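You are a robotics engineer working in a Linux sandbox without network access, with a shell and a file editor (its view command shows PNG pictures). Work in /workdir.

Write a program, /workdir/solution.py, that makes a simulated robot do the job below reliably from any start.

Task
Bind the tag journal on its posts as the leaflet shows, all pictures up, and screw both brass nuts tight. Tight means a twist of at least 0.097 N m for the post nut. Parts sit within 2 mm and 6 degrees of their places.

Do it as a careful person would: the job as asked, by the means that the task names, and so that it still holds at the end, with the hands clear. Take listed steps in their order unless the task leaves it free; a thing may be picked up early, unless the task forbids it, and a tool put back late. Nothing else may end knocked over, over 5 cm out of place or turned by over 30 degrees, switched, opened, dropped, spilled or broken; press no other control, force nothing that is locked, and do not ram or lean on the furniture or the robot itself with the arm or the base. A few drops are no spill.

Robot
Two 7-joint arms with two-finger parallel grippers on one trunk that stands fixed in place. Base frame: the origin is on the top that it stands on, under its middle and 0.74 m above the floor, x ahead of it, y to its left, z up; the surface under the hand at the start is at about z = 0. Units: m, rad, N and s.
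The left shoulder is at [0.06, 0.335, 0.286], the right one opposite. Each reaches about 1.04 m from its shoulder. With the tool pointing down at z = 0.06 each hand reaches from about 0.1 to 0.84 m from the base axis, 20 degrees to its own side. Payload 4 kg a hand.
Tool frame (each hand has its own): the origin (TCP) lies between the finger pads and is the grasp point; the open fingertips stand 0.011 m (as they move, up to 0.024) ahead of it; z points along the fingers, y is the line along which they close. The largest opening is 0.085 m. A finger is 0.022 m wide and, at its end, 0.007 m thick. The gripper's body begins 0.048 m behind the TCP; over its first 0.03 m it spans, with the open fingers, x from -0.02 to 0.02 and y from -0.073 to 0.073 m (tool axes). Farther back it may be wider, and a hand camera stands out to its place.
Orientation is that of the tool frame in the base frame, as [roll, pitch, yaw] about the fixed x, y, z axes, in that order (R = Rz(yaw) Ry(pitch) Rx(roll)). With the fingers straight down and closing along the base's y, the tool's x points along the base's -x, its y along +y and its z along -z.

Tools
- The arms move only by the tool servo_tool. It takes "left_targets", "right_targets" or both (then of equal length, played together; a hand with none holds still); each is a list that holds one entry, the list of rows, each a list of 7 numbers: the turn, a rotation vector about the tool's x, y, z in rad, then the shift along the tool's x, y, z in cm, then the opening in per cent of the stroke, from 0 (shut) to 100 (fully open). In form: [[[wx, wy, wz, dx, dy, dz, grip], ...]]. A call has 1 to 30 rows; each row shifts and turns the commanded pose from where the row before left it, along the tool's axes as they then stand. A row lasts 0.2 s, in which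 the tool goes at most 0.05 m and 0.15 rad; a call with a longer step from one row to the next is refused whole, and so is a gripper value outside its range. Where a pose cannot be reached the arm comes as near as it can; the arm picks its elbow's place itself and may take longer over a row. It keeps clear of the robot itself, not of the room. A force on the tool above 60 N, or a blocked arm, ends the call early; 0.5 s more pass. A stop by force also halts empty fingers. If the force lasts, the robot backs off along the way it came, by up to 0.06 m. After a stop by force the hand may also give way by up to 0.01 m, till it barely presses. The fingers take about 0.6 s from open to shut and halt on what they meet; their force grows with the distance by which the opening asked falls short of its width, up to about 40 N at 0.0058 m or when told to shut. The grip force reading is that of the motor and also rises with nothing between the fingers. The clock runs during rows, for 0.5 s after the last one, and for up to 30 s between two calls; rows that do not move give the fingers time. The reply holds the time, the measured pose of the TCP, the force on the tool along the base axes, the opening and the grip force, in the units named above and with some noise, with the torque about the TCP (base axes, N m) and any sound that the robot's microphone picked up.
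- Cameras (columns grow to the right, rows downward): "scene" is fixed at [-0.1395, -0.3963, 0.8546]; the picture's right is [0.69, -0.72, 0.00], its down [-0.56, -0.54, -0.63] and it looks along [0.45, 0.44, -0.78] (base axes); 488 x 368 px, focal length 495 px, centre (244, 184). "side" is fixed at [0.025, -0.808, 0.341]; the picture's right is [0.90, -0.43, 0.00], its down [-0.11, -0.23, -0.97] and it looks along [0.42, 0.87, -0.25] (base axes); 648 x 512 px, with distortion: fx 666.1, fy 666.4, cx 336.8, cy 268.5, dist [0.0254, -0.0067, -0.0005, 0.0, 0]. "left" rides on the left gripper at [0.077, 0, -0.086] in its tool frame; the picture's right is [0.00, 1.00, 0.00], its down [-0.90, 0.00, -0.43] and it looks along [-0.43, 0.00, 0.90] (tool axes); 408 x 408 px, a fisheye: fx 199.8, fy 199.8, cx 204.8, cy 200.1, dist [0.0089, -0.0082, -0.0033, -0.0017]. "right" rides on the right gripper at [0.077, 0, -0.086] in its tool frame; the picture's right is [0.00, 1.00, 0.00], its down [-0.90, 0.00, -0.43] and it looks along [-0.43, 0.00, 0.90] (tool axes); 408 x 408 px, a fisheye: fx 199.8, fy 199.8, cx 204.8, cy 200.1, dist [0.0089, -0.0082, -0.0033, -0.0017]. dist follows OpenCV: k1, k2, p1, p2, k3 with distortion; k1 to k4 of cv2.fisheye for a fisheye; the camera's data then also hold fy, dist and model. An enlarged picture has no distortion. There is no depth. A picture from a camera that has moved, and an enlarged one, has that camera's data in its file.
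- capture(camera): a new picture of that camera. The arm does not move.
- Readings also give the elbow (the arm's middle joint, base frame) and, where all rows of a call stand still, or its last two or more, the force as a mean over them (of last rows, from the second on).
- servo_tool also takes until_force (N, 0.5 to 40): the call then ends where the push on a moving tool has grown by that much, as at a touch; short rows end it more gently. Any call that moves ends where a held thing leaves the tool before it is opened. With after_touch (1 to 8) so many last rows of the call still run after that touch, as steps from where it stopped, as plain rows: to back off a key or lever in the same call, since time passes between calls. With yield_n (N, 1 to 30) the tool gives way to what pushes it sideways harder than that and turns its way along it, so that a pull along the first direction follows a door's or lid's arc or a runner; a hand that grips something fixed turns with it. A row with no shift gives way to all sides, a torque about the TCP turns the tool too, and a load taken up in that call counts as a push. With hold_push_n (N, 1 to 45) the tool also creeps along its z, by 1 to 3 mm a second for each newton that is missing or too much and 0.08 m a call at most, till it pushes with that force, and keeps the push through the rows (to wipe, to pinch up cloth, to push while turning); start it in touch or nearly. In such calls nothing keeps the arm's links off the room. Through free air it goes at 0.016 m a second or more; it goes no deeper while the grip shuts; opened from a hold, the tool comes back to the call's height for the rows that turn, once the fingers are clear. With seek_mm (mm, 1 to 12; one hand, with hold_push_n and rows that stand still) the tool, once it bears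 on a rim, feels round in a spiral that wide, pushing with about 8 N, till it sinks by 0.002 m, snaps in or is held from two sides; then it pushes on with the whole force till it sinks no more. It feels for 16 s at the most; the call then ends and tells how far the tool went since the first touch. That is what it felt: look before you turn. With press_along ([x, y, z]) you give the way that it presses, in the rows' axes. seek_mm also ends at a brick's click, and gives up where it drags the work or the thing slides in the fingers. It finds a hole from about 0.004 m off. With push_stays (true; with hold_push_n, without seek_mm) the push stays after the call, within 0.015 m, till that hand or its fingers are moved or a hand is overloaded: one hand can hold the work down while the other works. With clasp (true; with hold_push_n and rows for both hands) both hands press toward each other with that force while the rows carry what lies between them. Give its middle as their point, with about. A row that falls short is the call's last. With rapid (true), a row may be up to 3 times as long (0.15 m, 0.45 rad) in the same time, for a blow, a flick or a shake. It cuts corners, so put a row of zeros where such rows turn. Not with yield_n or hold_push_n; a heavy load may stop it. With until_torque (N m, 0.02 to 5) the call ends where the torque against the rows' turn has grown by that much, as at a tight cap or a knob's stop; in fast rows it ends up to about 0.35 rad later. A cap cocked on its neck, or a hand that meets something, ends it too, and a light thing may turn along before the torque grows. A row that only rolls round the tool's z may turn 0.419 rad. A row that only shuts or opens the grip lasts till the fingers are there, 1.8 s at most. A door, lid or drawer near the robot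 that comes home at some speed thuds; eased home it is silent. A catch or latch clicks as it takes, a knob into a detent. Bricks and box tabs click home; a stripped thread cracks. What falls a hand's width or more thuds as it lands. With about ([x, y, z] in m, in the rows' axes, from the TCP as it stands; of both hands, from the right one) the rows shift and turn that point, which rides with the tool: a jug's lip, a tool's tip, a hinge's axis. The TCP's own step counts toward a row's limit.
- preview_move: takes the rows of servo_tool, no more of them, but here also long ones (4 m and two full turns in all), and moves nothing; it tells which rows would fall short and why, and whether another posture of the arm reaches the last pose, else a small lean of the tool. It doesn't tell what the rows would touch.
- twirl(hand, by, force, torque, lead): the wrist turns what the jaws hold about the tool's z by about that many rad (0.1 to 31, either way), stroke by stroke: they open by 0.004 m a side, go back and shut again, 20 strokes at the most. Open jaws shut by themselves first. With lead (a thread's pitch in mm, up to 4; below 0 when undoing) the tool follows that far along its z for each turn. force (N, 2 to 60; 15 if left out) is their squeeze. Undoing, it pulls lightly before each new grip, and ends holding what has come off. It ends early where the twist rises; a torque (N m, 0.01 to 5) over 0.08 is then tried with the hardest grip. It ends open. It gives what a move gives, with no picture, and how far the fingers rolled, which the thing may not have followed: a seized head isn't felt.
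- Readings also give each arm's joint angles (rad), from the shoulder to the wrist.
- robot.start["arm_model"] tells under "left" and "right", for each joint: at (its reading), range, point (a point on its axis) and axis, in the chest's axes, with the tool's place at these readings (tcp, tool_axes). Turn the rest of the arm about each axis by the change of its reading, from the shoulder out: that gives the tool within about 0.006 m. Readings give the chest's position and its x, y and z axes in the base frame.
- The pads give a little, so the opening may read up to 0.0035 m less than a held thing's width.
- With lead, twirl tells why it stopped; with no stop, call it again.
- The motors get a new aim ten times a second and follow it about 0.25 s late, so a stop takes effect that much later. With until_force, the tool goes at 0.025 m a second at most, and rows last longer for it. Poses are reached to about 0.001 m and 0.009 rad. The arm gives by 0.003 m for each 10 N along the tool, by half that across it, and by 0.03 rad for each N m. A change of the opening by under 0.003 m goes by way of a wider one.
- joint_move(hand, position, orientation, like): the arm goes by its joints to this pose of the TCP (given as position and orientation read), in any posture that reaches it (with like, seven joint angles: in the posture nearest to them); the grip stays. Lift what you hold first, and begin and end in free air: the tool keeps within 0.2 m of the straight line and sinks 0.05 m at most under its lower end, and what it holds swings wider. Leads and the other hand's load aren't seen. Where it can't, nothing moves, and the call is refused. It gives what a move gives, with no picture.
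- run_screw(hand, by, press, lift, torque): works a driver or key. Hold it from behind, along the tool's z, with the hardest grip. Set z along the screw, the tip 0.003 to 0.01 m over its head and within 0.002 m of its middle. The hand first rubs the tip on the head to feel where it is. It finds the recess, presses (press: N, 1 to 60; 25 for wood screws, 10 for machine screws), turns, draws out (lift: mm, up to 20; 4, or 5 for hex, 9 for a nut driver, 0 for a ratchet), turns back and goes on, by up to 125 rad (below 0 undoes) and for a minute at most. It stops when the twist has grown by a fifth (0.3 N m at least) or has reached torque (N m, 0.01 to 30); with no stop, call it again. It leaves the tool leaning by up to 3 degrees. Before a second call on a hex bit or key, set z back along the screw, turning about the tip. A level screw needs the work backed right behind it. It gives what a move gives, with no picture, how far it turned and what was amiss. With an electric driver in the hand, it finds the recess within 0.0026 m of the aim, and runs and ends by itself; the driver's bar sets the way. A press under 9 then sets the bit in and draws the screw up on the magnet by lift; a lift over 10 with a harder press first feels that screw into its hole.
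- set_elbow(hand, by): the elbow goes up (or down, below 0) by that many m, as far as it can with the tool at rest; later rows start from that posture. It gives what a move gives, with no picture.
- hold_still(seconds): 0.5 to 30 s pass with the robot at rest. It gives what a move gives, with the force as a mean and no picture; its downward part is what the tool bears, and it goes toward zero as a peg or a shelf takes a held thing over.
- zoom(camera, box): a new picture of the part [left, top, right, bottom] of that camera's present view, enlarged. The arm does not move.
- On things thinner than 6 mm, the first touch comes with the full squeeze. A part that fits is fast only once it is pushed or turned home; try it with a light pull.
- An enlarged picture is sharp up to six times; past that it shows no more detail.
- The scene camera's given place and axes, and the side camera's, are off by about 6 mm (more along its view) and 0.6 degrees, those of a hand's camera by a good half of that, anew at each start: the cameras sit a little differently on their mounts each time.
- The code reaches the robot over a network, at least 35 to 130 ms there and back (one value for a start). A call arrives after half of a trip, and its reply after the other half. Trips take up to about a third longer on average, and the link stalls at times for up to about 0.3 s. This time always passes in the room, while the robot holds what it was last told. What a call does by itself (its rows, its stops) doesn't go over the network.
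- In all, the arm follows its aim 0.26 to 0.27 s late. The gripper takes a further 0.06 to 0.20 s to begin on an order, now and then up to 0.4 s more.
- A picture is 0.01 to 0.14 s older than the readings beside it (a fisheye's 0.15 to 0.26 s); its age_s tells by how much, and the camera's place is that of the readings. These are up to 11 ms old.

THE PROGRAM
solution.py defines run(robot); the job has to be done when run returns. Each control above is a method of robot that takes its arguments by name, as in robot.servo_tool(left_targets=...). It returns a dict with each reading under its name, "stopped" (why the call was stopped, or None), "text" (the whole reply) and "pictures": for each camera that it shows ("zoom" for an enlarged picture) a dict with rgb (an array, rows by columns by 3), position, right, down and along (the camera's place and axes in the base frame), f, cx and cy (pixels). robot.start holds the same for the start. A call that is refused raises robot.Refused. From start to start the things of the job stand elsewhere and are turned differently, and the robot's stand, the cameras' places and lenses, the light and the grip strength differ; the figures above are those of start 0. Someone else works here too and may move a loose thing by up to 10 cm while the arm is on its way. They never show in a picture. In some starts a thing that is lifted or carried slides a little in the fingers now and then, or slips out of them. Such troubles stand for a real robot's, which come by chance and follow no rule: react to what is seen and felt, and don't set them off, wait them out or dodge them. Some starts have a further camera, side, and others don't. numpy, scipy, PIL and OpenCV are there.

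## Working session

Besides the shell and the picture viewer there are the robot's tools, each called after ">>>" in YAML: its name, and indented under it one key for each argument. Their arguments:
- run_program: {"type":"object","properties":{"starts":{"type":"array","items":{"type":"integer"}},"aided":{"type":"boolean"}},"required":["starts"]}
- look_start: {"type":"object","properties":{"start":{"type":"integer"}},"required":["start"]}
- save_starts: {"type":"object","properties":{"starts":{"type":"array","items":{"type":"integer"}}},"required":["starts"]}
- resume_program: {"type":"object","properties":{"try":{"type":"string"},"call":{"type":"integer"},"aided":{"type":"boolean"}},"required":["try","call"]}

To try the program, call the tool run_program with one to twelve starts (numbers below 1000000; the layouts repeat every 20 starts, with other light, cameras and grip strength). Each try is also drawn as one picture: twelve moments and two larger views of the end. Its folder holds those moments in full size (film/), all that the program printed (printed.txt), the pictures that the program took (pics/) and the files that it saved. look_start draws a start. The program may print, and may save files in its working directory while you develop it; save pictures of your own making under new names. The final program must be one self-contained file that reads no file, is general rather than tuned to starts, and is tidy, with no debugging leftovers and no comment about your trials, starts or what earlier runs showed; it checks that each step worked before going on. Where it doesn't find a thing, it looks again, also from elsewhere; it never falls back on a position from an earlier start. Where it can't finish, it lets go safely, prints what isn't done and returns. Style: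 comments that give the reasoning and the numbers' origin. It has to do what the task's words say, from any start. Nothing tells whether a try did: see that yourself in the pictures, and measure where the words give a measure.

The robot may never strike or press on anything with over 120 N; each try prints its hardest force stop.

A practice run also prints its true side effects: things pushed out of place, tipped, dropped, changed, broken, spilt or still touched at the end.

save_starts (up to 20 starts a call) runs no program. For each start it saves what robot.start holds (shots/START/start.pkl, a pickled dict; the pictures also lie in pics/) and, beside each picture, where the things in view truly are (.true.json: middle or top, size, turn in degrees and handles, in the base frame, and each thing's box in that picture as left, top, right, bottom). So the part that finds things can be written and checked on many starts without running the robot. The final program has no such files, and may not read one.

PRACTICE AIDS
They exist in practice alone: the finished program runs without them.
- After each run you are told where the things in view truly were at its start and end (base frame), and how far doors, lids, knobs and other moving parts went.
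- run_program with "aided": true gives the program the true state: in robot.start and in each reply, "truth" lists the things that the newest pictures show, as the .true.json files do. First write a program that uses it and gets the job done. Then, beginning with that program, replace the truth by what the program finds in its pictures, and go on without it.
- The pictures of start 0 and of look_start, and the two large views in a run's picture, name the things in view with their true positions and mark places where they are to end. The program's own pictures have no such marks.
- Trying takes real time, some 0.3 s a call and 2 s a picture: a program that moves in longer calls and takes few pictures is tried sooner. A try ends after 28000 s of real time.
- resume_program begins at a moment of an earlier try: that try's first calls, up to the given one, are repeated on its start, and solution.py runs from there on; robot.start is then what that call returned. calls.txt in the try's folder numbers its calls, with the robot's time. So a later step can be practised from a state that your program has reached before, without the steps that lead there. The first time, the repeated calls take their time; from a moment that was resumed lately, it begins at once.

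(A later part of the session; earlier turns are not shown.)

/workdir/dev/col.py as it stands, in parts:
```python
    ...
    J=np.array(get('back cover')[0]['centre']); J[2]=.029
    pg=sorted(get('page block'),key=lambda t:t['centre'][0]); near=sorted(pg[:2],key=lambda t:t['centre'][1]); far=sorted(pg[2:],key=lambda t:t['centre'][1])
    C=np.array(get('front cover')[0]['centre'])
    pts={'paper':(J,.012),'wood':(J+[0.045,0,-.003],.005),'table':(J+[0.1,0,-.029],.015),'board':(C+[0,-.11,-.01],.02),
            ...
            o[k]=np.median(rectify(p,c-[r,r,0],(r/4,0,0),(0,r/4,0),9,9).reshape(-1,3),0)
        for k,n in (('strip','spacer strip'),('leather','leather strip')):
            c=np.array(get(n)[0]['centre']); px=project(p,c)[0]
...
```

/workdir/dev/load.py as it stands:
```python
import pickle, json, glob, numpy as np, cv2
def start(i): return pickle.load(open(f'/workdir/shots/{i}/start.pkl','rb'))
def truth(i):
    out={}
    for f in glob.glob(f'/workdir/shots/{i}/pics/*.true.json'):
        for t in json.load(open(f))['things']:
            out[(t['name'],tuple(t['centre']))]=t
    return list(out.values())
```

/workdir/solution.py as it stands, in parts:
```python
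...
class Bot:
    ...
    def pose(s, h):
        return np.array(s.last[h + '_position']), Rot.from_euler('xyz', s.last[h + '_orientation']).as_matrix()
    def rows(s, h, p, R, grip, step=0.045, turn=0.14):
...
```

View /workdir/dev/v1.png

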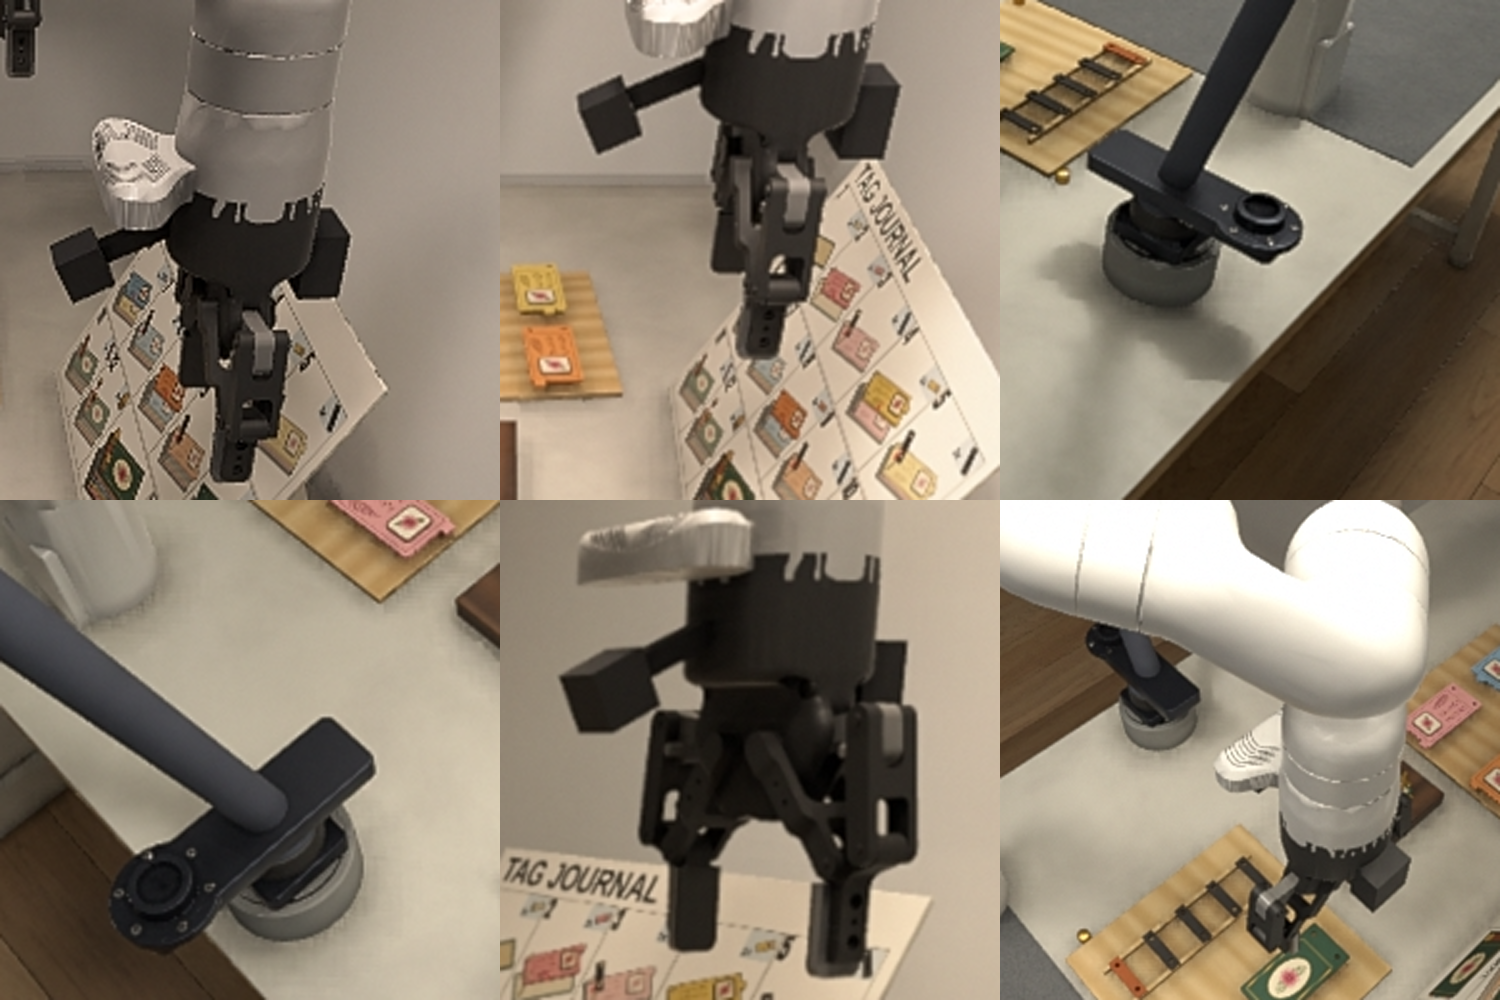

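```bash
mkdir -p /workdir/dev/src; cd /workdir/dev/src; cat > a_head.py <<'E'
"""Bind the tag journal: stack its parts on the two posts and screw the cap nuts tight.

Everything is found with the two hand cameras. Each of them is first calibrated on the
back cover, because a hole leaves only 0.5 mm round its post. Every part is then looked
at before it is gripped, again in the fingers over the posts, and once more on the stack.
Units are m, rad and N; a pose is a 4 x 4 matrix in the base frame.
"""
from dataclasses import dataclass

import cv2
import numpy as np
from scipy.ndimage import gaussian_filter1d
from scipy.optimize import least_squares
from scipy.spatial.transform import Rotation

MM = 0.001
UP = np.array([0.0, 0.0, 1.0])


class Trouble(Exception):
    """A step did not work; whoever catches this looks again and decides what follows."""


# ------------------------------------------------------------------------------ geometry

def frame(position=(0, 0, 0), axes=np.eye(3)):
    pose = np.eye(4)
    pose[:3, :3], pose[:3, 3] = axes, position
    return pose


def turn(axis, angle):
    return Rotation.from_euler(axis, angle).as_matrix()


def apply(pose, points):
    return np.asarray(points) @ pose[:3, :3].T + pose[:3, 3]


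def inverse(pose):
    return frame(-pose[:3, :3].T @ pose[:3, 3], pose[:3, :3].T)


def shifted(pose, by):
    return frame(pose[:3, 3] + by, pose[:3, :3])


def nudged(pose, change):
    """The pose after a shift (first three numbers) and a turn, both along its own axes."""
    return pose @ frame(change[:3], Rotation.from_rotvec(change[3:6]).as_matrix())


def turn_between(a, b):
    return Rotation.from_matrix(a[:3, :3].T @ b[:3, :3]).as_rotvec()


def distance(a, b):
    return float(np.linalg.norm(a[:3, 3] - b[:3, 3]))


def wrapped(angle):
    return (angle + np.pi) % (2 * np.pi) - np.pi


def yaw_of(pose):
    return float(np.arctan2(pose[1, 0], pose[0, 0]))


def tilt_of(pose):
    return float(np.arccos(np.clip(pose[2, 2], -1, 1)))


def levelled(pose):
    return frame(pose[:3, 3], turn("z", yaw_of(pose)))


def hand_axes(heading, lean=0.0):
    """Fingers down, camera toward the heading; a lean above 0 swings the camera upward."""
    return turn("z", heading) @ np.diag([1.0, -1.0, -1.0]) @ turn("y", lean)


def box_distance(points, low, high):
    return np.linalg.norm(np.maximum(np.maximum(low - points, points - high), 0), axis=-1)


E
cat > b_robot.py <<'E'
# ----------------------------------------------------------------------------- the robot

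# Link lengths and the shoulder's place, from the arm model in robot.start.
SHOULDER = np.array([0.06, 0.335, 0.286])
UPPER_ARM, FOREARM, WRIST_TO_TCP = 0.421, 0.314, 0.3095
# The elbow's stop and the stretched arm keep the wrist 0.235 to 0.735 m from the shoulder.
REACH = (0.245, 0.715)
WRIST_BEND = (0.25, 1.95)    # joint 6: singular when straight, at its stop at 2.04
WRIST_ROLL = 2.55            # joint 7 stops at 3.05; the elbow's place is worth up to 0.5
STROKE = 0.085
FINGER_HALF_WIDTH = 0.011
CAMERA = frame([0.0768, 0.0, -0.086],
               turn("y", -0.4447) @ turn("z", np.pi / 2))    # in the tool frame, as given
# Balls (x, y, z, radius in the tool frame) round knuckles, body, camera, boxes and wrist.
HAND_BALLS = np.array([
    [0, 0.05, -0.05, 0.023], [0, -0.05, -0.05, 0.023], [0, 0, -0.1, 0.04],
    [0.083, 0, -0.098, 0.025], [-0.05, 0, -0.095, 0.032], [0.06, 0.025, -0.155, 0.033],
    [0.06, -0.025, -0.155, 0.033], [0, 0, -0.16, 0.046], [0, 0, -0.21, 0.046],
    [0, 0, -0.26, 0.046], [0, 0, -0.31, 0.05]])
TRAVEL_HEIGHT = 0.118        # TCP height at which the fingertips clear a nut on its post


def finger_length(gap):
    """How far the fingertips stand ahead of the TCP: they swing on 57 mm links (fitted to
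    touches on the table; it gives the stated 0.011 m when open and 0.024 m when shut)."""
    return float(np.sqrt(0.05715 ** 2 - (gap / 2 - 0.005) ** 2) - 0.0325)


class Arm:
    """One arm: moves in absolute poses, its readings, and pictures from its camera."""

    def __init__(self, robot, name):
        self.robot, self.name = robot, name
        self.side = 1 if name == "left" else -1
        self.shoulder = SHOULDER * [1, self.side, 1]
        self.lens = robot.start["pictures"][name]
        self.mount = np.zeros(6)     # how the camera truly sits, against its given place
        self.white = None            # the table's colour as this camera sees it
        self.jig = None              # the posts as this arm's own readings place them
        self.parked = False
        self.opening = 100.0
        # TCP readings and camera places differ by a fixed half millimetre or so; all
        # poses here are in the camera's terms.
        self.offset = robot.start[name + "_position"] - View(self.lens, self).tool[:3, 3]
        self.read(robot.start)
        self.aim = self.pose.copy()

    def read(self, reply):
        axes = Rotation.from_euler("xyz", reply[self.name + "_orientation"]).as_matrix()
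        self.pose = frame(reply[self.name + "_position"] - self.offset, axes)
        self.gap = reply[self.name + "_finger_gap"]
        self.roll = self.side * reply[self.name + "_joint angles"][6]
        return reply

    def posture(self, pose):
        """Elbow, wrist, and the wrist's bend and roll at a pose, with the elbow upward."""
        wrist = pose[:3, 3] - WRIST_TO_TCP * pose[:3, 2]
        span = np.linalg.norm(wrist - self.shoulder)
        out = (wrist - self.shoulder) / span
        rise = UP - out * out[2]
        ahead = (UPPER_ARM ** 2 - FOREARM ** 2 + span ** 2) / (2 * span)
        height = np.sqrt(max(UPPER_ARM ** 2 - ahead ** 2, 0))
        elbow = self.shoulder + out * ahead + rise / np.linalg.norm(rise) * height
        forearm = pose[:3, :3].T @ (wrist - elbow)
        bend = np.arctan2(np.hypot(forearm[0], forearm[1]), forearm[2])
        return elbow, wrist, bend, -np.arctan2(forearm[1], forearm[0])

    def reaches(self, pose):
        _, wrist, bend, roll = self.posture(pose)
        return (REACH[0] < np.linalg.norm(wrist - self.shoulder) < REACH[1]
                and WRIST_BEND[0] < bend < WRIST_BEND[1] and abs(roll) < WRIST_ROLL)

    def follow(self, path, rest=1, **options):
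        """Run through the poses, a row each. Returns why the arm stopped early, or None."""
        rows, last = [], self.aim
        for pose in path + path[-1:] * rest:
            step = inverse(last) @ pose
            rows.append([*map(float, turn_between(last, pose)), *map(float, step[:3, 3] * 100),
                         self.opening])
            last = pose
        self.parked = False
        for first in range(0, len(rows), 30):
            targets = {self.name + "_targets": [rows[first:first + 30]]}
            stopped = self.read(self.robot.servo_tool(**targets, **options))["stopped"]
            if stopped:
                self.take_up_aim(path)
                return stopped
        self.aim = last.copy()
        return None

    def take_up_aim(self, path):
        """After a stop the commanded pose lies on the path, as far along as the tool got."""
        way = path[-1][:3, 3] - self.aim[:3, 3]
        way /= max(np.linalg.norm(way), 1e-9)
        on_line = shifted(self.aim, way * (way @ (self.pose - self.aim)[:3, 3]))
        self.aim = on_line if self.is_at(on_line) else self.pose.copy()

    def is_at(self, pose):
        return distance(self.pose, pose) < 2.5 * MM and \
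            np.linalg.norm(turn_between(self.pose, pose)) < 0.015

    def line(self, start, goal, step, spin=0.0):
        """Poses from start to goal, turning by spin about the vertical on the way."""
        rest = turn_between(frame(axes=turn("z", spin)) @ start, goal)
        count = int(max(distance(start, goal) / step, (abs(spin) + np.linalg.norm(rest)) / 0.12))
        return [frame((1 - t) * start[:3, 3] + t * goal[:3, 3],
                      turn("z", t * spin) @ start[:3, :3]
                      @ Rotation.from_rotvec(t * rest).as_matrix())
                for t in np.arange(1, count + 2) / (count + 1)]

    def arrive(self, path):
        """Follow a path through free air and make sure that the tool is at its end."""
        stopped = self.follow(path)
        if stopped:
            raise Trouble(f"the {self.name} arm was {stopped}")
        for _ in range(3):
            if self.is_at(self.aim):
                # The joints stick within 1 mm of the commanded pose, which cannot be read:
                # the mean of the resting places tells where it truly is.
                error = inverse(self.aim) @ self.pose
                self.aim = nudged(self.aim, 0.2 * np.r_[error[:3, 3], turn_between(np.eye(4), error)])
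                return
            self.follow([self.aim])
        self.aim = self.pose.copy()
        raise Trouble(f"the {self.name} arm fell short of its goal")

    def move(self, goal, step=0.015):
        self.arrive(self.line(self.aim, goal, step))

    def feel(self, goal, force, step=2 * MM):
        """Go straight toward a pose until a touch; returns why it stopped early, or None."""
        return self.follow(self.line(self.aim, goal, step), rest=0, until_force=force)

    def travel(self, goal, step=0.04):
        """Go up, across and down to a pose, turning the way that the wrist has room for."""
        start = shifted(self.aim, UP * max(TRAVEL_HEIGHT - self.aim[2, 3], 0))
        end = shifted(goal, UP * max(TRAVEL_HEIGHT - goal[2, 3], 0))
        spin = wrapped(np.arctan2(end[1, 1], end[0, 1]) - np.arctan2(start[1, 1], start[0, 1]))
        ways = [[self.within_reach(pose) for pose in self.line(start, end, step, angle)]
                for angle in (spin, spin - np.copysign(2 * np.pi, spin))]
        across = min(ways, key=self.roll_needed)
        corners = [self.aim, start] + across + [goal]
        self.arrive([pose for a, b in zip(corners, corners[1:]) if not np.allclose(a, b)
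                     for pose in self.line(a, b, 1.2 * step)] or [goal])

    def roll_needed(self, path):
        rolls = np.unwrap([self.posture(pose)[3] for pose in [self.aim] + path])
        return abs(rolls[-1] + 2 * np.pi * round((self.roll - rolls[0]) / (2 * np.pi)))

    def within_reach(self, pose):
        """The pose, pushed outward if it lies too near the shoulder for the elbow's stop."""
        out = self.posture(pose)[1] - self.shoulder
        lack = np.sqrt(max(REACH[0] ** 2 - out[2] ** 2, 0)) / np.hypot(*out[:2]) - 1
        return shifted(pose, out * [1, 1, 0] * max(lack, 0))

    def park(self):
        """Wait high up and to the side, where the other arm can pass underneath."""
        if not self.parked:
            self.travel(frame([0.23, 0.53 * self.side, 0.42], hand_axes(0.0)))
            self.parked = True

    def set_gap(self, gap):
        self.opening = float(np.clip(gap / STROKE * 100, 0, 100))
        self.follow([self.aim], rest=2)

    def capture(self):
        return View(self.robot.capture(camera=self.name)["pictures"][self.name], self)

    def zoom(self, points):
        """An enlarged picture that just holds these points."""
        height, width = self.lens["rgb"].shape[:2]
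        camera = nudged(self.pose @ CAMERA, self.mount)
        pixels = to_pixels(self.lens, apply(inverse(camera), points))
        low, high = pixels.min(axis=0), pixels.max(axis=0)
        half = np.maximum((high - low) / 2, width / 12)     # past six times it shows no more
        box = np.clip(np.r_[(low + high) / 2 - half, (low + high) / 2 + half],
                      [0, 0, 20, 20], [width - 20, height - 20, width, height])
        reply = self.robot.zoom(camera=self.name, box=[int(round(v)) for v in box])
        return View(reply["pictures"]["zoom"], self)


E
cat > c_view.py <<'E'
# ------------------------------------------------------------------------------ pictures

# Colours as log(red / green), log(blue / green) and log(green), each less the table's:
# so taken they hardly change with the light or the camera. Medians over sample pictures.
COLOURS = {
    "table": (0.0, 0.0, -0.15), "mat": (-0.03, 0.07, -0.45), "board": (0.16, -0.30, -0.2),
    "paper": (0.05, -0.13, 0.0), "walnut": (0.19, -0.10, -0.85), "black": (0.03, 0.0, -1.35),
    "pink": (0.32, 0.05, -0.3), "yellow": (0.12, -0.56, -0.25), "blue": (-0.21, 0.18, -0.35),
    "orange": (0.42, -0.48, -0.45), "green": (-0.30, -0.14, -0.75),
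    "leather": (0.60, -0.52, -1.0)}
COLOUR_SPREAD = np.array([0.06, 0.07, 0.25])    # shadows change the last one most


def to_pixels(lens, points):
    """Project points given in the camera's axes; pixel (0, 0) is centred on (0, 0)."""
    x, y, z = np.moveaxis(points, -1, 0)
    if lens.get("model") == "fisheye":
        radius = np.hypot(x, y) + 1e-12
        angle = np.arctan2(radius, z)
        scale = angle * np.polyval([*lens["dist"][::-1], 1], angle ** 2) / radius
    else:
        scale = 1 / np.maximum(z, 1e-6)
    return np.stack([x * scale * lens["f"] + lens["cx"] - 0.5,
                     y * scale * lens.get("fy", lens["f"]) + lens["cy"] - 0.5], axis=-1)


def sample(image, pixels):
    pixels = pixels.astype(np.float32)
    rows = pixels.reshape(-1, pixels.shape[-2], 2)
    values = cv2.remap(image, rows, None, cv2.INTER_LINEAR, borderMode=cv2.BORDER_REPLICATE)
    return values.reshape(pixels.shape[:-1] + image.shape[2:])


def log_colour(rgb):
    red, green, blue = np.moveaxis(np.log(rgb + 1), -1, 0)
    return np.stack([red - green, blue - green, green], axis=-1)


def grid(x_range, y_range, z, cell):
    x, y = np.meshgrid(np.arange(*x_range, cell), np.arange(*y_range, cell))
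    return np.stack([x, y, np.full_like(x, z)], axis=-1)


class View:
    """A picture from a hand camera, with the place it was taken from."""

    def __init__(self, picture, arm):
        self.lens, self.arm = picture, arm
        self.rgb = picture["rgb"].astype(np.float32)
        axes = np.column_stack([picture["right"], picture["down"], picture["along"]])
        self.given = frame(picture["position"], Rotation.from_matrix(axes).as_matrix())
        self.tool = self.given @ inverse(CAMERA)
        self.gap = getattr(arm, "gap", STROKE)
        self.shares = None

    @property
    def camera(self):
        return nudged(self.given, self.arm.mount)

    def project(self, points):
        return to_pixels(self.lens, apply(inverse(self.camera), points))

    def pixel_size(self, point):
        return float(np.linalg.norm(point - self.given[:3, 3]) / self.lens["f"])

    def shows(self, points):
        """Which points are in the picture and not behind the hand's own body or fingers."""
        pixels = self.project(points)
        seen = ((pixels > 2) & (pixels < np.array(self.rgb.shape[1::-1]) - 3)).all(axis=-1)
        sight = apply(inverse(self.camera), points)
        seen &= sight[..., 2] > 0.53 * np.linalg.norm(sight, axis=-1)    # the lens's circle
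        eye = apply(inverse(self.tool), self.camera[:3, 3])
        rays = apply(inverse(self.tool), points) - eye + 1e-9
        inner, tip = self.gap / 2 - 0.7 * MM, finger_length(self.gap) + MM
        blocks = [((-0.04, -0.08, -0.2), (0.021, 0.08, -0.047))]
        for side in (1, -1):
            blocks.append(((-0.012, side * inner, -0.06), (0.012, side * (inner + 0.012), tip)))
            blocks.append(((-0.02, side * (inner + 0.006), -0.06), (0.02, side * 0.08, tip - 0.036)))
        for low, high in blocks:
            a, b = (low - eye) / rays, (high - eye) / rays
            enter, leave = np.minimum(a, b).max(axis=-1), np.maximum(a, b).min(axis=-1)
            seen &= (enter > leave) | (enter > 1) | (leave < 0)
        return seen

    def colours(self):
        return log_colour(cv2.GaussianBlur(self.rgb, (0, 0), 0.7)) - self.arm.white

    def share(self, name):
        """For each pixel, how surely it has this colour and none of the others (0 to 1)."""
        if self.shares is None:
            offsets = self.colours()[:, :, None] - np.array(list(COLOURS.values()))
            weights = (1 + ((offsets / COLOUR_SPREAD) ** 2).sum(axis=-1) / 4) ** -4
            self.shares = (weights / weights.sum(axis=-1, keepdims=True)).astype(np.float32)
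        return np.ascontiguousarray(self.shares[..., list(COLOURS).index(name)])


def table_colour(view):
    """Most of what a camera sees from above is the grey table: the commonest light tint."""
    points = grid((0.1, 0.6), (-0.6, 0.6), 0.0, 0.005)
    rgb = sample(view.rgb, view.project(points))[view.shows(points)]
    colours = log_colour(rgb[rgb.max(axis=1) < 250])
    colours = colours[colours[:, 2] > np.median(colours[:, 2]) - 0.2]
    grey = colours[colours[:, 1] > np.percentile(colours[:, 1], 80) - 0.1]
    return np.r_[np.median(grey[:, :2], axis=0), np.percentile(grey[:, 2], 70)]


E
cat > d_shape.py <<'E'
# ----------------------------------------------------------------- shapes and their poses

POST_SPACING, POST_HEIGHT = 0.037, 0.040
HOLE_RADIUS = 0.00305


@dataclass(frozen=True)
class Part:
    """A flat part, as measured in close-ups. Its origin is on its top face, midway between
    the holes; x runs from there to the free end, y from hole to hole."""
    name: str
    colour: str
    length: tuple           # from and to, along x
    half_width: float
    thickness: float
    picture: tuple = None   # a light patch in the colour: x from and to, half its width
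    line: tuple = None      # a printed frame: x from and to, half its width, 1 if it is dark

    @property
    def is_strip(self):
        return self.picture is None

    @property
    def middle(self):
        return np.array([sum(self.length) / 2, 0.0, 0.0])

    def corners(self, margin):
        return np.array([[x, y, z] for x in (self.length[0] - margin, self.length[1] + margin)
                         for y in (-self.half_width - margin, self.half_width + margin)
                         for z in (0, -self.thickness)])


def page(colour):
    return Part(colour + " page block", colour, (-0.007, 0.099), 0.027, 0.004,
                (0.065, 0.089, 0.014), (0.0101, 0.0951, 0.0236, 1))


SPACER = Part("spacer strip", "black", (-0.007, 0.007), 0.027, 0.003)
LEATHER = Part("leather strip", "leather", (-0.007, 0.007), 0.027, 0.003)
FRONT_COVER = Part("front cover", "green", (-0.011, 0.103), 0.029, 0.003,
                   (0.036, 0.074, 0.012), (0.0131, 0.0972, 0.0242, -1))
# The jig shows as a walnut plate round the back cover; both share the parts' origin.
JIG = Part("binding jig", "walnut", (-0.039, 0.131), 0.058, 0.029, (-0.014, 0.106, 0.032))
ENDPAPER = (-0.007, 0.099, 0.025)
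BACK_COVER_TOP = 0.029
# Steps 2 to 11 of the leaflet; step 1, the back cover, lies ready in the jig.
STEPS = [page("pink"), SPACER, page("yellow"), SPACER, page("blue"), SPACER, page("orange"),
         SPACER, FRONT_COVER, LEATHER]


def sides(x_from, x_to, half_width, inset, spacing):
    """Points along a rectangle short of its corners, each followed by its outward normal."""
    xs = np.linspace(x_from + inset, x_to - inset, int((x_to - x_from) / spacing))
    ys = np.linspace(inset - half_width, half_width - inset, int(2 * half_width / spacing))
    return np.array([[x, s * half_width, 0, 0, s, 0] for s in (-1, 1) for x in xs]
                    + [[x, y, 0, s, 0, 0] for x, s in ((x_from, -1), (x_to, 1)) for y in ys])


def circle(radius, count):
    angles = np.arange(count) * 2 * np.pi / count
    out = np.column_stack([np.cos(angles), np.sin(angles), np.zeros(count)])
    return np.hstack([radius * out, out])


def colour_template(part, margin, spacing):
    """Points just inside (weight above 0) and just outside (below 0) the part's colour."""
    outline = sides(*part.length, part.half_width, margin, spacing)
    inside = outline[:, :3] - margin * outline[:, 3:]
    outside = outline[:, :3] + margin * outline[:, 3:]
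    if part.picture:
        x_from, x_to, half = part.picture
        outside = np.vstack([outside, grid((x_from + margin, x_to - margin / 2),
                                           (margin - half, half - margin / 2), 0.0,
                                           (x_to - x_from) / 6).reshape(-1, 3)])
    weights = np.r_[np.full(len(inside), 1 / len(inside)), np.full(len(outside), -1 / len(outside))]
    return np.vstack([inside, outside]), weights


def spot(view, part, height):
    """Where in a wide picture the part may lie flat at this height: (score, pose), best first."""
    cell = 0.002
    places = grid((-0.05, 0.75), (-0.75, 0.85), height, cell)
    share = sample(view.share(part.colour), view.project(places)) * view.shows(places)
    points, weights = colour_template(part, 3.5 * MM, cell)
    size = int(np.linalg.norm(points - part.middle, axis=1).max() / cell) + 1
    yaws = np.arange(0, np.pi if part.is_strip else 2 * np.pi, np.pi / 24)
    best, best_yaw = np.zeros_like(share), np.zeros_like(share)
    for yaw in yaws:
        kernel = np.zeros((2 * size + 1, 2 * size + 1), np.float32)
        cells = np.round((points - part.middle) @ turn("z", yaw).T / cell).astype(int) + size
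        np.add.at(kernel, (cells[:, 1], cells[:, 0]), weights)
        score = cv2.filter2D(share, -1, kernel)
        best_yaw[score > best] = yaw
        best = np.maximum(best, score)
    found = []
    while best.max() > 0.3 and len(found) < 12:
        row, column = np.unravel_index(best.argmax(), best.shape)
        pose = frame(places[row, column], turn("z", best_yaw[row, column])) @ frame(-part.middle)
        found.append((float(best.max()), pose))
        cv2.circle(best, (int(column), int(row)), size, 0, -1)
    return found


def match_colour(view, part, guess, spread):
    """The pose near a guess at which the part's outline best parts its colour from the rest.
    Poses are drawn at random, each round about the best of the round before."""
    points, weights = colour_template(part, 2 * MM, 3 * MM if part.is_strip else 5 * MM)
    share = cv2.GaussianBlur(view.share(part.colour), (0, 0),
                             max(MM / view.pixel_size(guess[:3, 3]), 0.5))
    random = np.random.default_rng(0)
    mean, scatter = np.zeros(6), np.diag(np.square(spread))
    for _ in range(7):
        seen = view.shows(apply(nudged(guess, mean), points))
        if seen.mean() < 0.3:
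            return guess, 0.0
        tried = random.multivariate_normal(mean, scatter, 800)
        turns = Rotation.from_rotvec(tried[:, 3:]).as_matrix()
        placed = apply(guess, points[seen] @ turns.transpose(0, 2, 1) + tried[:, None, :3])
        scores = sample(share, view.project(placed)) @ weights[seen] / seen.mean()
        best = tried[np.argsort(0.01 * ((tried / spread) ** 2).sum(axis=1) - scores)[:50]]
        mean, scatter = best.mean(axis=0), 1.5 * np.cov(best.T)
    return nudged(guess, mean), float(scores.max())


def contours(part, eye):
    """The part's edges as seen from eye (in its frame): rows of a point, the normal that
    leaves the part's colour, and a kind (0 a step, 1 a dark line, -1 a light line)."""
    outline = sides(*part.length, part.half_width, 2.5 * MM, (1.2 if part.is_strip else 3) * MM)
    holes = np.vstack([circle(HOLE_RADIUS, 24) * [1, 1, 1, -1, -1, -1] + [0, y, 0, 0, 0, 0]
                       for y in (-POST_SPACING / 2, POST_SPACING / 2)])
    outline_wall, hole_wall = (((eye - rim[:, :3]) * rim[:, 3:]).sum(axis=1) > 0
                               for rim in (outline, holes))
    if part.is_strip:
        # A strip's walls are as dark as its top, so where one shows its foot is the edge;
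        # in a hole only that much of the foot counts as the near rim leaves in sight.
        outline[outline_wall, 2] = holes[hole_wall, 2] = -part.thickness
        sight = (eye - holes[:, :3]) / eye[2] * part.thickness * np.where(hole_wall, 1, -1)[:, None]
        through = np.linalg.norm((sight - HOLE_RADIUS * holes[:, 3:])[:, :2], axis=1) < HOLE_RADIUS
        steps = np.vstack([outline, holes[through]])
        return np.column_stack([steps, np.zeros(len(steps))])
    steps = np.vstack([outline[~outline_wall], holes])
    line = sides(*part.line[:3], 5 * MM, 3 * MM)
    return np.vstack([np.column_stack([steps, np.zeros(len(steps))]),
                      np.column_stack([line, np.full(len(line), part.line[3])])])


def find_edges(view, pose, model, reach):
    """Search across each contour point in sight, this far, for the edge in the picture.
    Gives the points in sight, the pixels found, the normals there, and which were found."""
    model = model[view.shows(apply(pose, model[:, :3]))]
    points, kinds = model[:, :3], model[:, 6:]
    if len(points) < 12:
        raise Trouble("too little of the thing is in sight")
    at = view.project(apply(pose, points))
    along = view.project(apply(pose, points + 1e-4 * np.cross(UP, model[:, 3:6]))) - at
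    along /= np.linalg.norm(along, axis=1, keepdims=True)
    across = along[:, ::-1] * [1, -1]
    outward = view.project(apply(pose, points + 1e-4 * model[:, 3:6])) - at
    across *= np.sign((across * outward).sum(axis=1, keepdims=True))
    pixel = view.pixel_size(apply(pose, points.mean(axis=0)))
    span = max(reach / pixel, 1.5)
    steps = np.arange(-span - 5, span + 5, 0.25)
    lines = at[:, None] + steps[:, None] * across[:, None]
    profiles = sum(sample(view.rgb, lines + k * along[:, None]) for k in (-1, 0, 1)) / 3
    # A step is where the colour leaves the part's own fastest.
    own = np.median(sample(view.rgb, view.project(apply(pose, points - 1.5 * MM * model[:, 3:6]))),
                    axis=0)
    leaving = gaussian_filter1d(np.linalg.norm(profiles - own, axis=2), 4, order=1) * 4
    ridge = gaussian_filter1d(profiles.mean(axis=2), 6, order=2, truncate=6) * 32
    response = np.where(kinds == 0, leaving, ridge * kinds)
    peaks = (response >= np.roll(response, 1, axis=1)) & (response > np.roll(response, -1, axis=1))
    merit = response * peaks * (abs(steps) <= span) * np.exp(-(steps / span) ** 2)
    best = np.clip(merit.argmax(axis=1), 1, len(steps) - 2)
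    before, top, after = (response[np.arange(len(at)), best + k] for k in (-1, 0, 1))
    offset = steps[best] + np.clip((before - after) / (before - 2 * top + after - 1e-9), -1, 1) / 8
    return points, at + offset[:, None] * across, across, merit.max(axis=1) > 0.8


def edge_errors(view, pose, edges):
    points, pixels, across, found = edges
    return ((view.project(apply(pose, points)) - pixels) * across).sum(axis=1)[found]


def fit_edges(view, part, guess, prior, spread):
    """Refine a pose on the part's edges; also gives the share of them that lie as they should."""
    pose = guess
    pixel = view.pixel_size(guess[:3, 3])
    for reach in (2.5 * MM, 1.5 * MM, 0.8 * MM, 0.5 * MM):
        edges = find_edges(view, pose, contours(part, apply(inverse(pose), view.camera[:3, 3])), reach)

        def errors(change):
            trial = nudged(pose, change)
            drift = np.r_[apply(inverse(prior), trial[:3, 3]), turn_between(prior, trial)]
            return np.r_[edge_errors(view, trial, edges), drift / spread]

        change = least_squares(errors, np.zeros(6), loss="cauchy", x_scale=MM,
                               f_scale=max(reach / pixel / 4, 0.5), max_nfev=25).x
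        pose = nudged(pose, change)
    close = abs(edge_errors(view, pose, edges)) < max(0.25 * MM / pixel, 0.7)
    return pose, close.sum() / len(edges[0])


def locate(view, part, guess, spread):
    """The part's pose near a guess (spread: how far off each of its six freedoms may be)
    and the share of its edges that confirm it."""
    spread = np.array(spread)
    rough, score = match_colour(view, part, guess, spread)
    if score < 0.2:
        return guess, 0.0
    try:
        return fit_edges(view, part, rough, guess, spread)
    except Trouble:
        return guess, 0.0


def calibrate(arm, views, guess):
    """Fit the camera's mount and the level back cover's pose together, on the sharp border
    of the endpaper as seen from several sides. Returns the share of edges that agree."""
    border = sides(*ENDPAPER, 2 * MM, 2 * MM)
    model = np.column_stack([border, np.zeros(len(border))])
    # The mount is stated to be off by some 3 mm and 0.006 rad, an arm's heights by under 1 mm.
    expected = np.array([3 * MM] * 3 + [0.006] * 3 + [1, 1, 0.5 * MM, 1, 0.5])

    def cover(values):
        return nudged(guess, np.r_[values[6:9], 0, 0, values[9]])

    def errors(values, edges):
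        arm.mount = values[:6]
        # Blur lets the light paper look a little larger: values[10], in pixels.
        return np.concatenate([edge_errors(view, cover(values), found) + values[10]
                               for view, found in zip(views, edges)] + [values / expected / 2])

    values, edges = np.r_[arm.mount, np.zeros(5)], []
    for view in views:
        # The first search for edges needs each picture's own rough pose of the paper.
        paper = Part("endpaper", "paper", ENDPAPER[:2], ENDPAPER[2], 0.0, (0, 0, 0))
        rough, _ = match_paper(view, guess)
        edges.append(find_edges(view, rough, model, 2.5 * MM))
    for reach, scale in ((1.5 * MM, 2.0), (0.8 * MM, 0.7), (0.6 * MM, 0.4), (0.6 * MM, 0.4)):
        values = least_squares(errors, values, args=(edges,), loss="cauchy", f_scale=scale,
                               x_scale=np.minimum(expected, 0.01)).x
        arm.mount = values[:6]
        edges = [find_edges(view, cover(values), model, reach) for view in views]
    arm.jig = cover(values)
    return float((abs(errors(values, edges)) < 0.7).sum() / sum(len(e[0]) for e in edges))


def match_paper(view, guess):
    return match_colour(view, JIG, guess, np.array([6 * MM, 6 * MM, 4 * MM, 0.005, 0.005, 0.06]))


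E
cat > ../build.py <<'E'
import sys,glob
parts=sorted(glob.glob('/workdir/dev/src/[a-z]_*.py'))
src=''.join(open(f).read() for f in parts)
open('/workdir/dev/lib.py','w').write(src)
tail=''.join('\n\n'+open(f).read() for f in sys.argv[1:])
open('/workdir/solution.py','w').write(src+tail)
E
cd ..; cat > t_survey.py <<'E'
import pickle
def run(robot):
    arms = [Arm(robot, n) for n in ('left', 'right')]
    out = []
    J = [t for t in robot.start['truth'] if t['name'] == 'back cover'][0]['centre']
    jig = frame([J[0], J[1] + 0.046, 0.029], turn('z', -np.pi / 2))
    for arm, y in zip(arms, (0.32, -0.17)):
        arm.travel(frame([0.27, y, 0.30], hand_axes(0.0)))
        out.append(('survey', arm.name, arm.gap, arm.capture().lens)); print(arm.name, arm.roll, arm.posture(arm.pose)[2:], arm.pose[:3, 3])
    for arm, other in (arms, arms[::-1]):
        other.park()
        side = -arm.side * np.pi / 2
        for heading, lean in ((0, 0), (side / 2, 0.3), (side, -0.25), (side, 0)):
            axes = hand_axes(heading, lean)
            pose = arm.within_reach(frame(apply(jig, JIG.middle) - axes @ [0.03, 0, 0.10], axes))
            arm.travel(pose); print(arm.name, arm.reaches(pose), arm.roll, arm.posture(arm.pose)[2:], (arm.pose - pose)[:3, 3] * 1e3)
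            out.append(('cal', arm.name, arm.gap, arm.zoom(apply(jig, JIG.corners(0.0) * [.9, .85, 0] + [.005, 0, 0])).lens))
    pickle.dump((robot.start, out), open('data.pkl', 'wb'))
E
python3 build.py t_survey.py; python3 -c "
from lib import *
print(CAMERA.round(4))
from load import *
class R: pass
r=R(); r.start=start(0)
for n in('left','right'):
    a=Arm(r,n); print(a.offset,a.roll,a.posture(a.pose))
"
```

```text
[[ 0.     -0.9027 -0.4302  0.0768]
 [ 1.      0.      0.      0.    ]
 [ 0.     -0.4302  0.9027 -0.086 ]
 [ 0.      0.      0.      1.    ]]
[-0.00050248  0.00024362  0.00059778] 2.431 (array([0.18302239, 0.26897138, 0.6831734 ]), array([0.44150255, 0.1302398 , 0.57120217]), np.float64(1.2058941955626914), np.float64(2.6496088624090506))
[ 3.01483159e-04  1.71016587e-05 -6.88159169e-04] -2.503 (array([ 0.19982782, -0.30394701,  0.68188495]), array([ 0.48667947, -0.24024292,  0.57118751]), np.float64(1.2084720389648107), np.float64(-2.9226381763359193))
```

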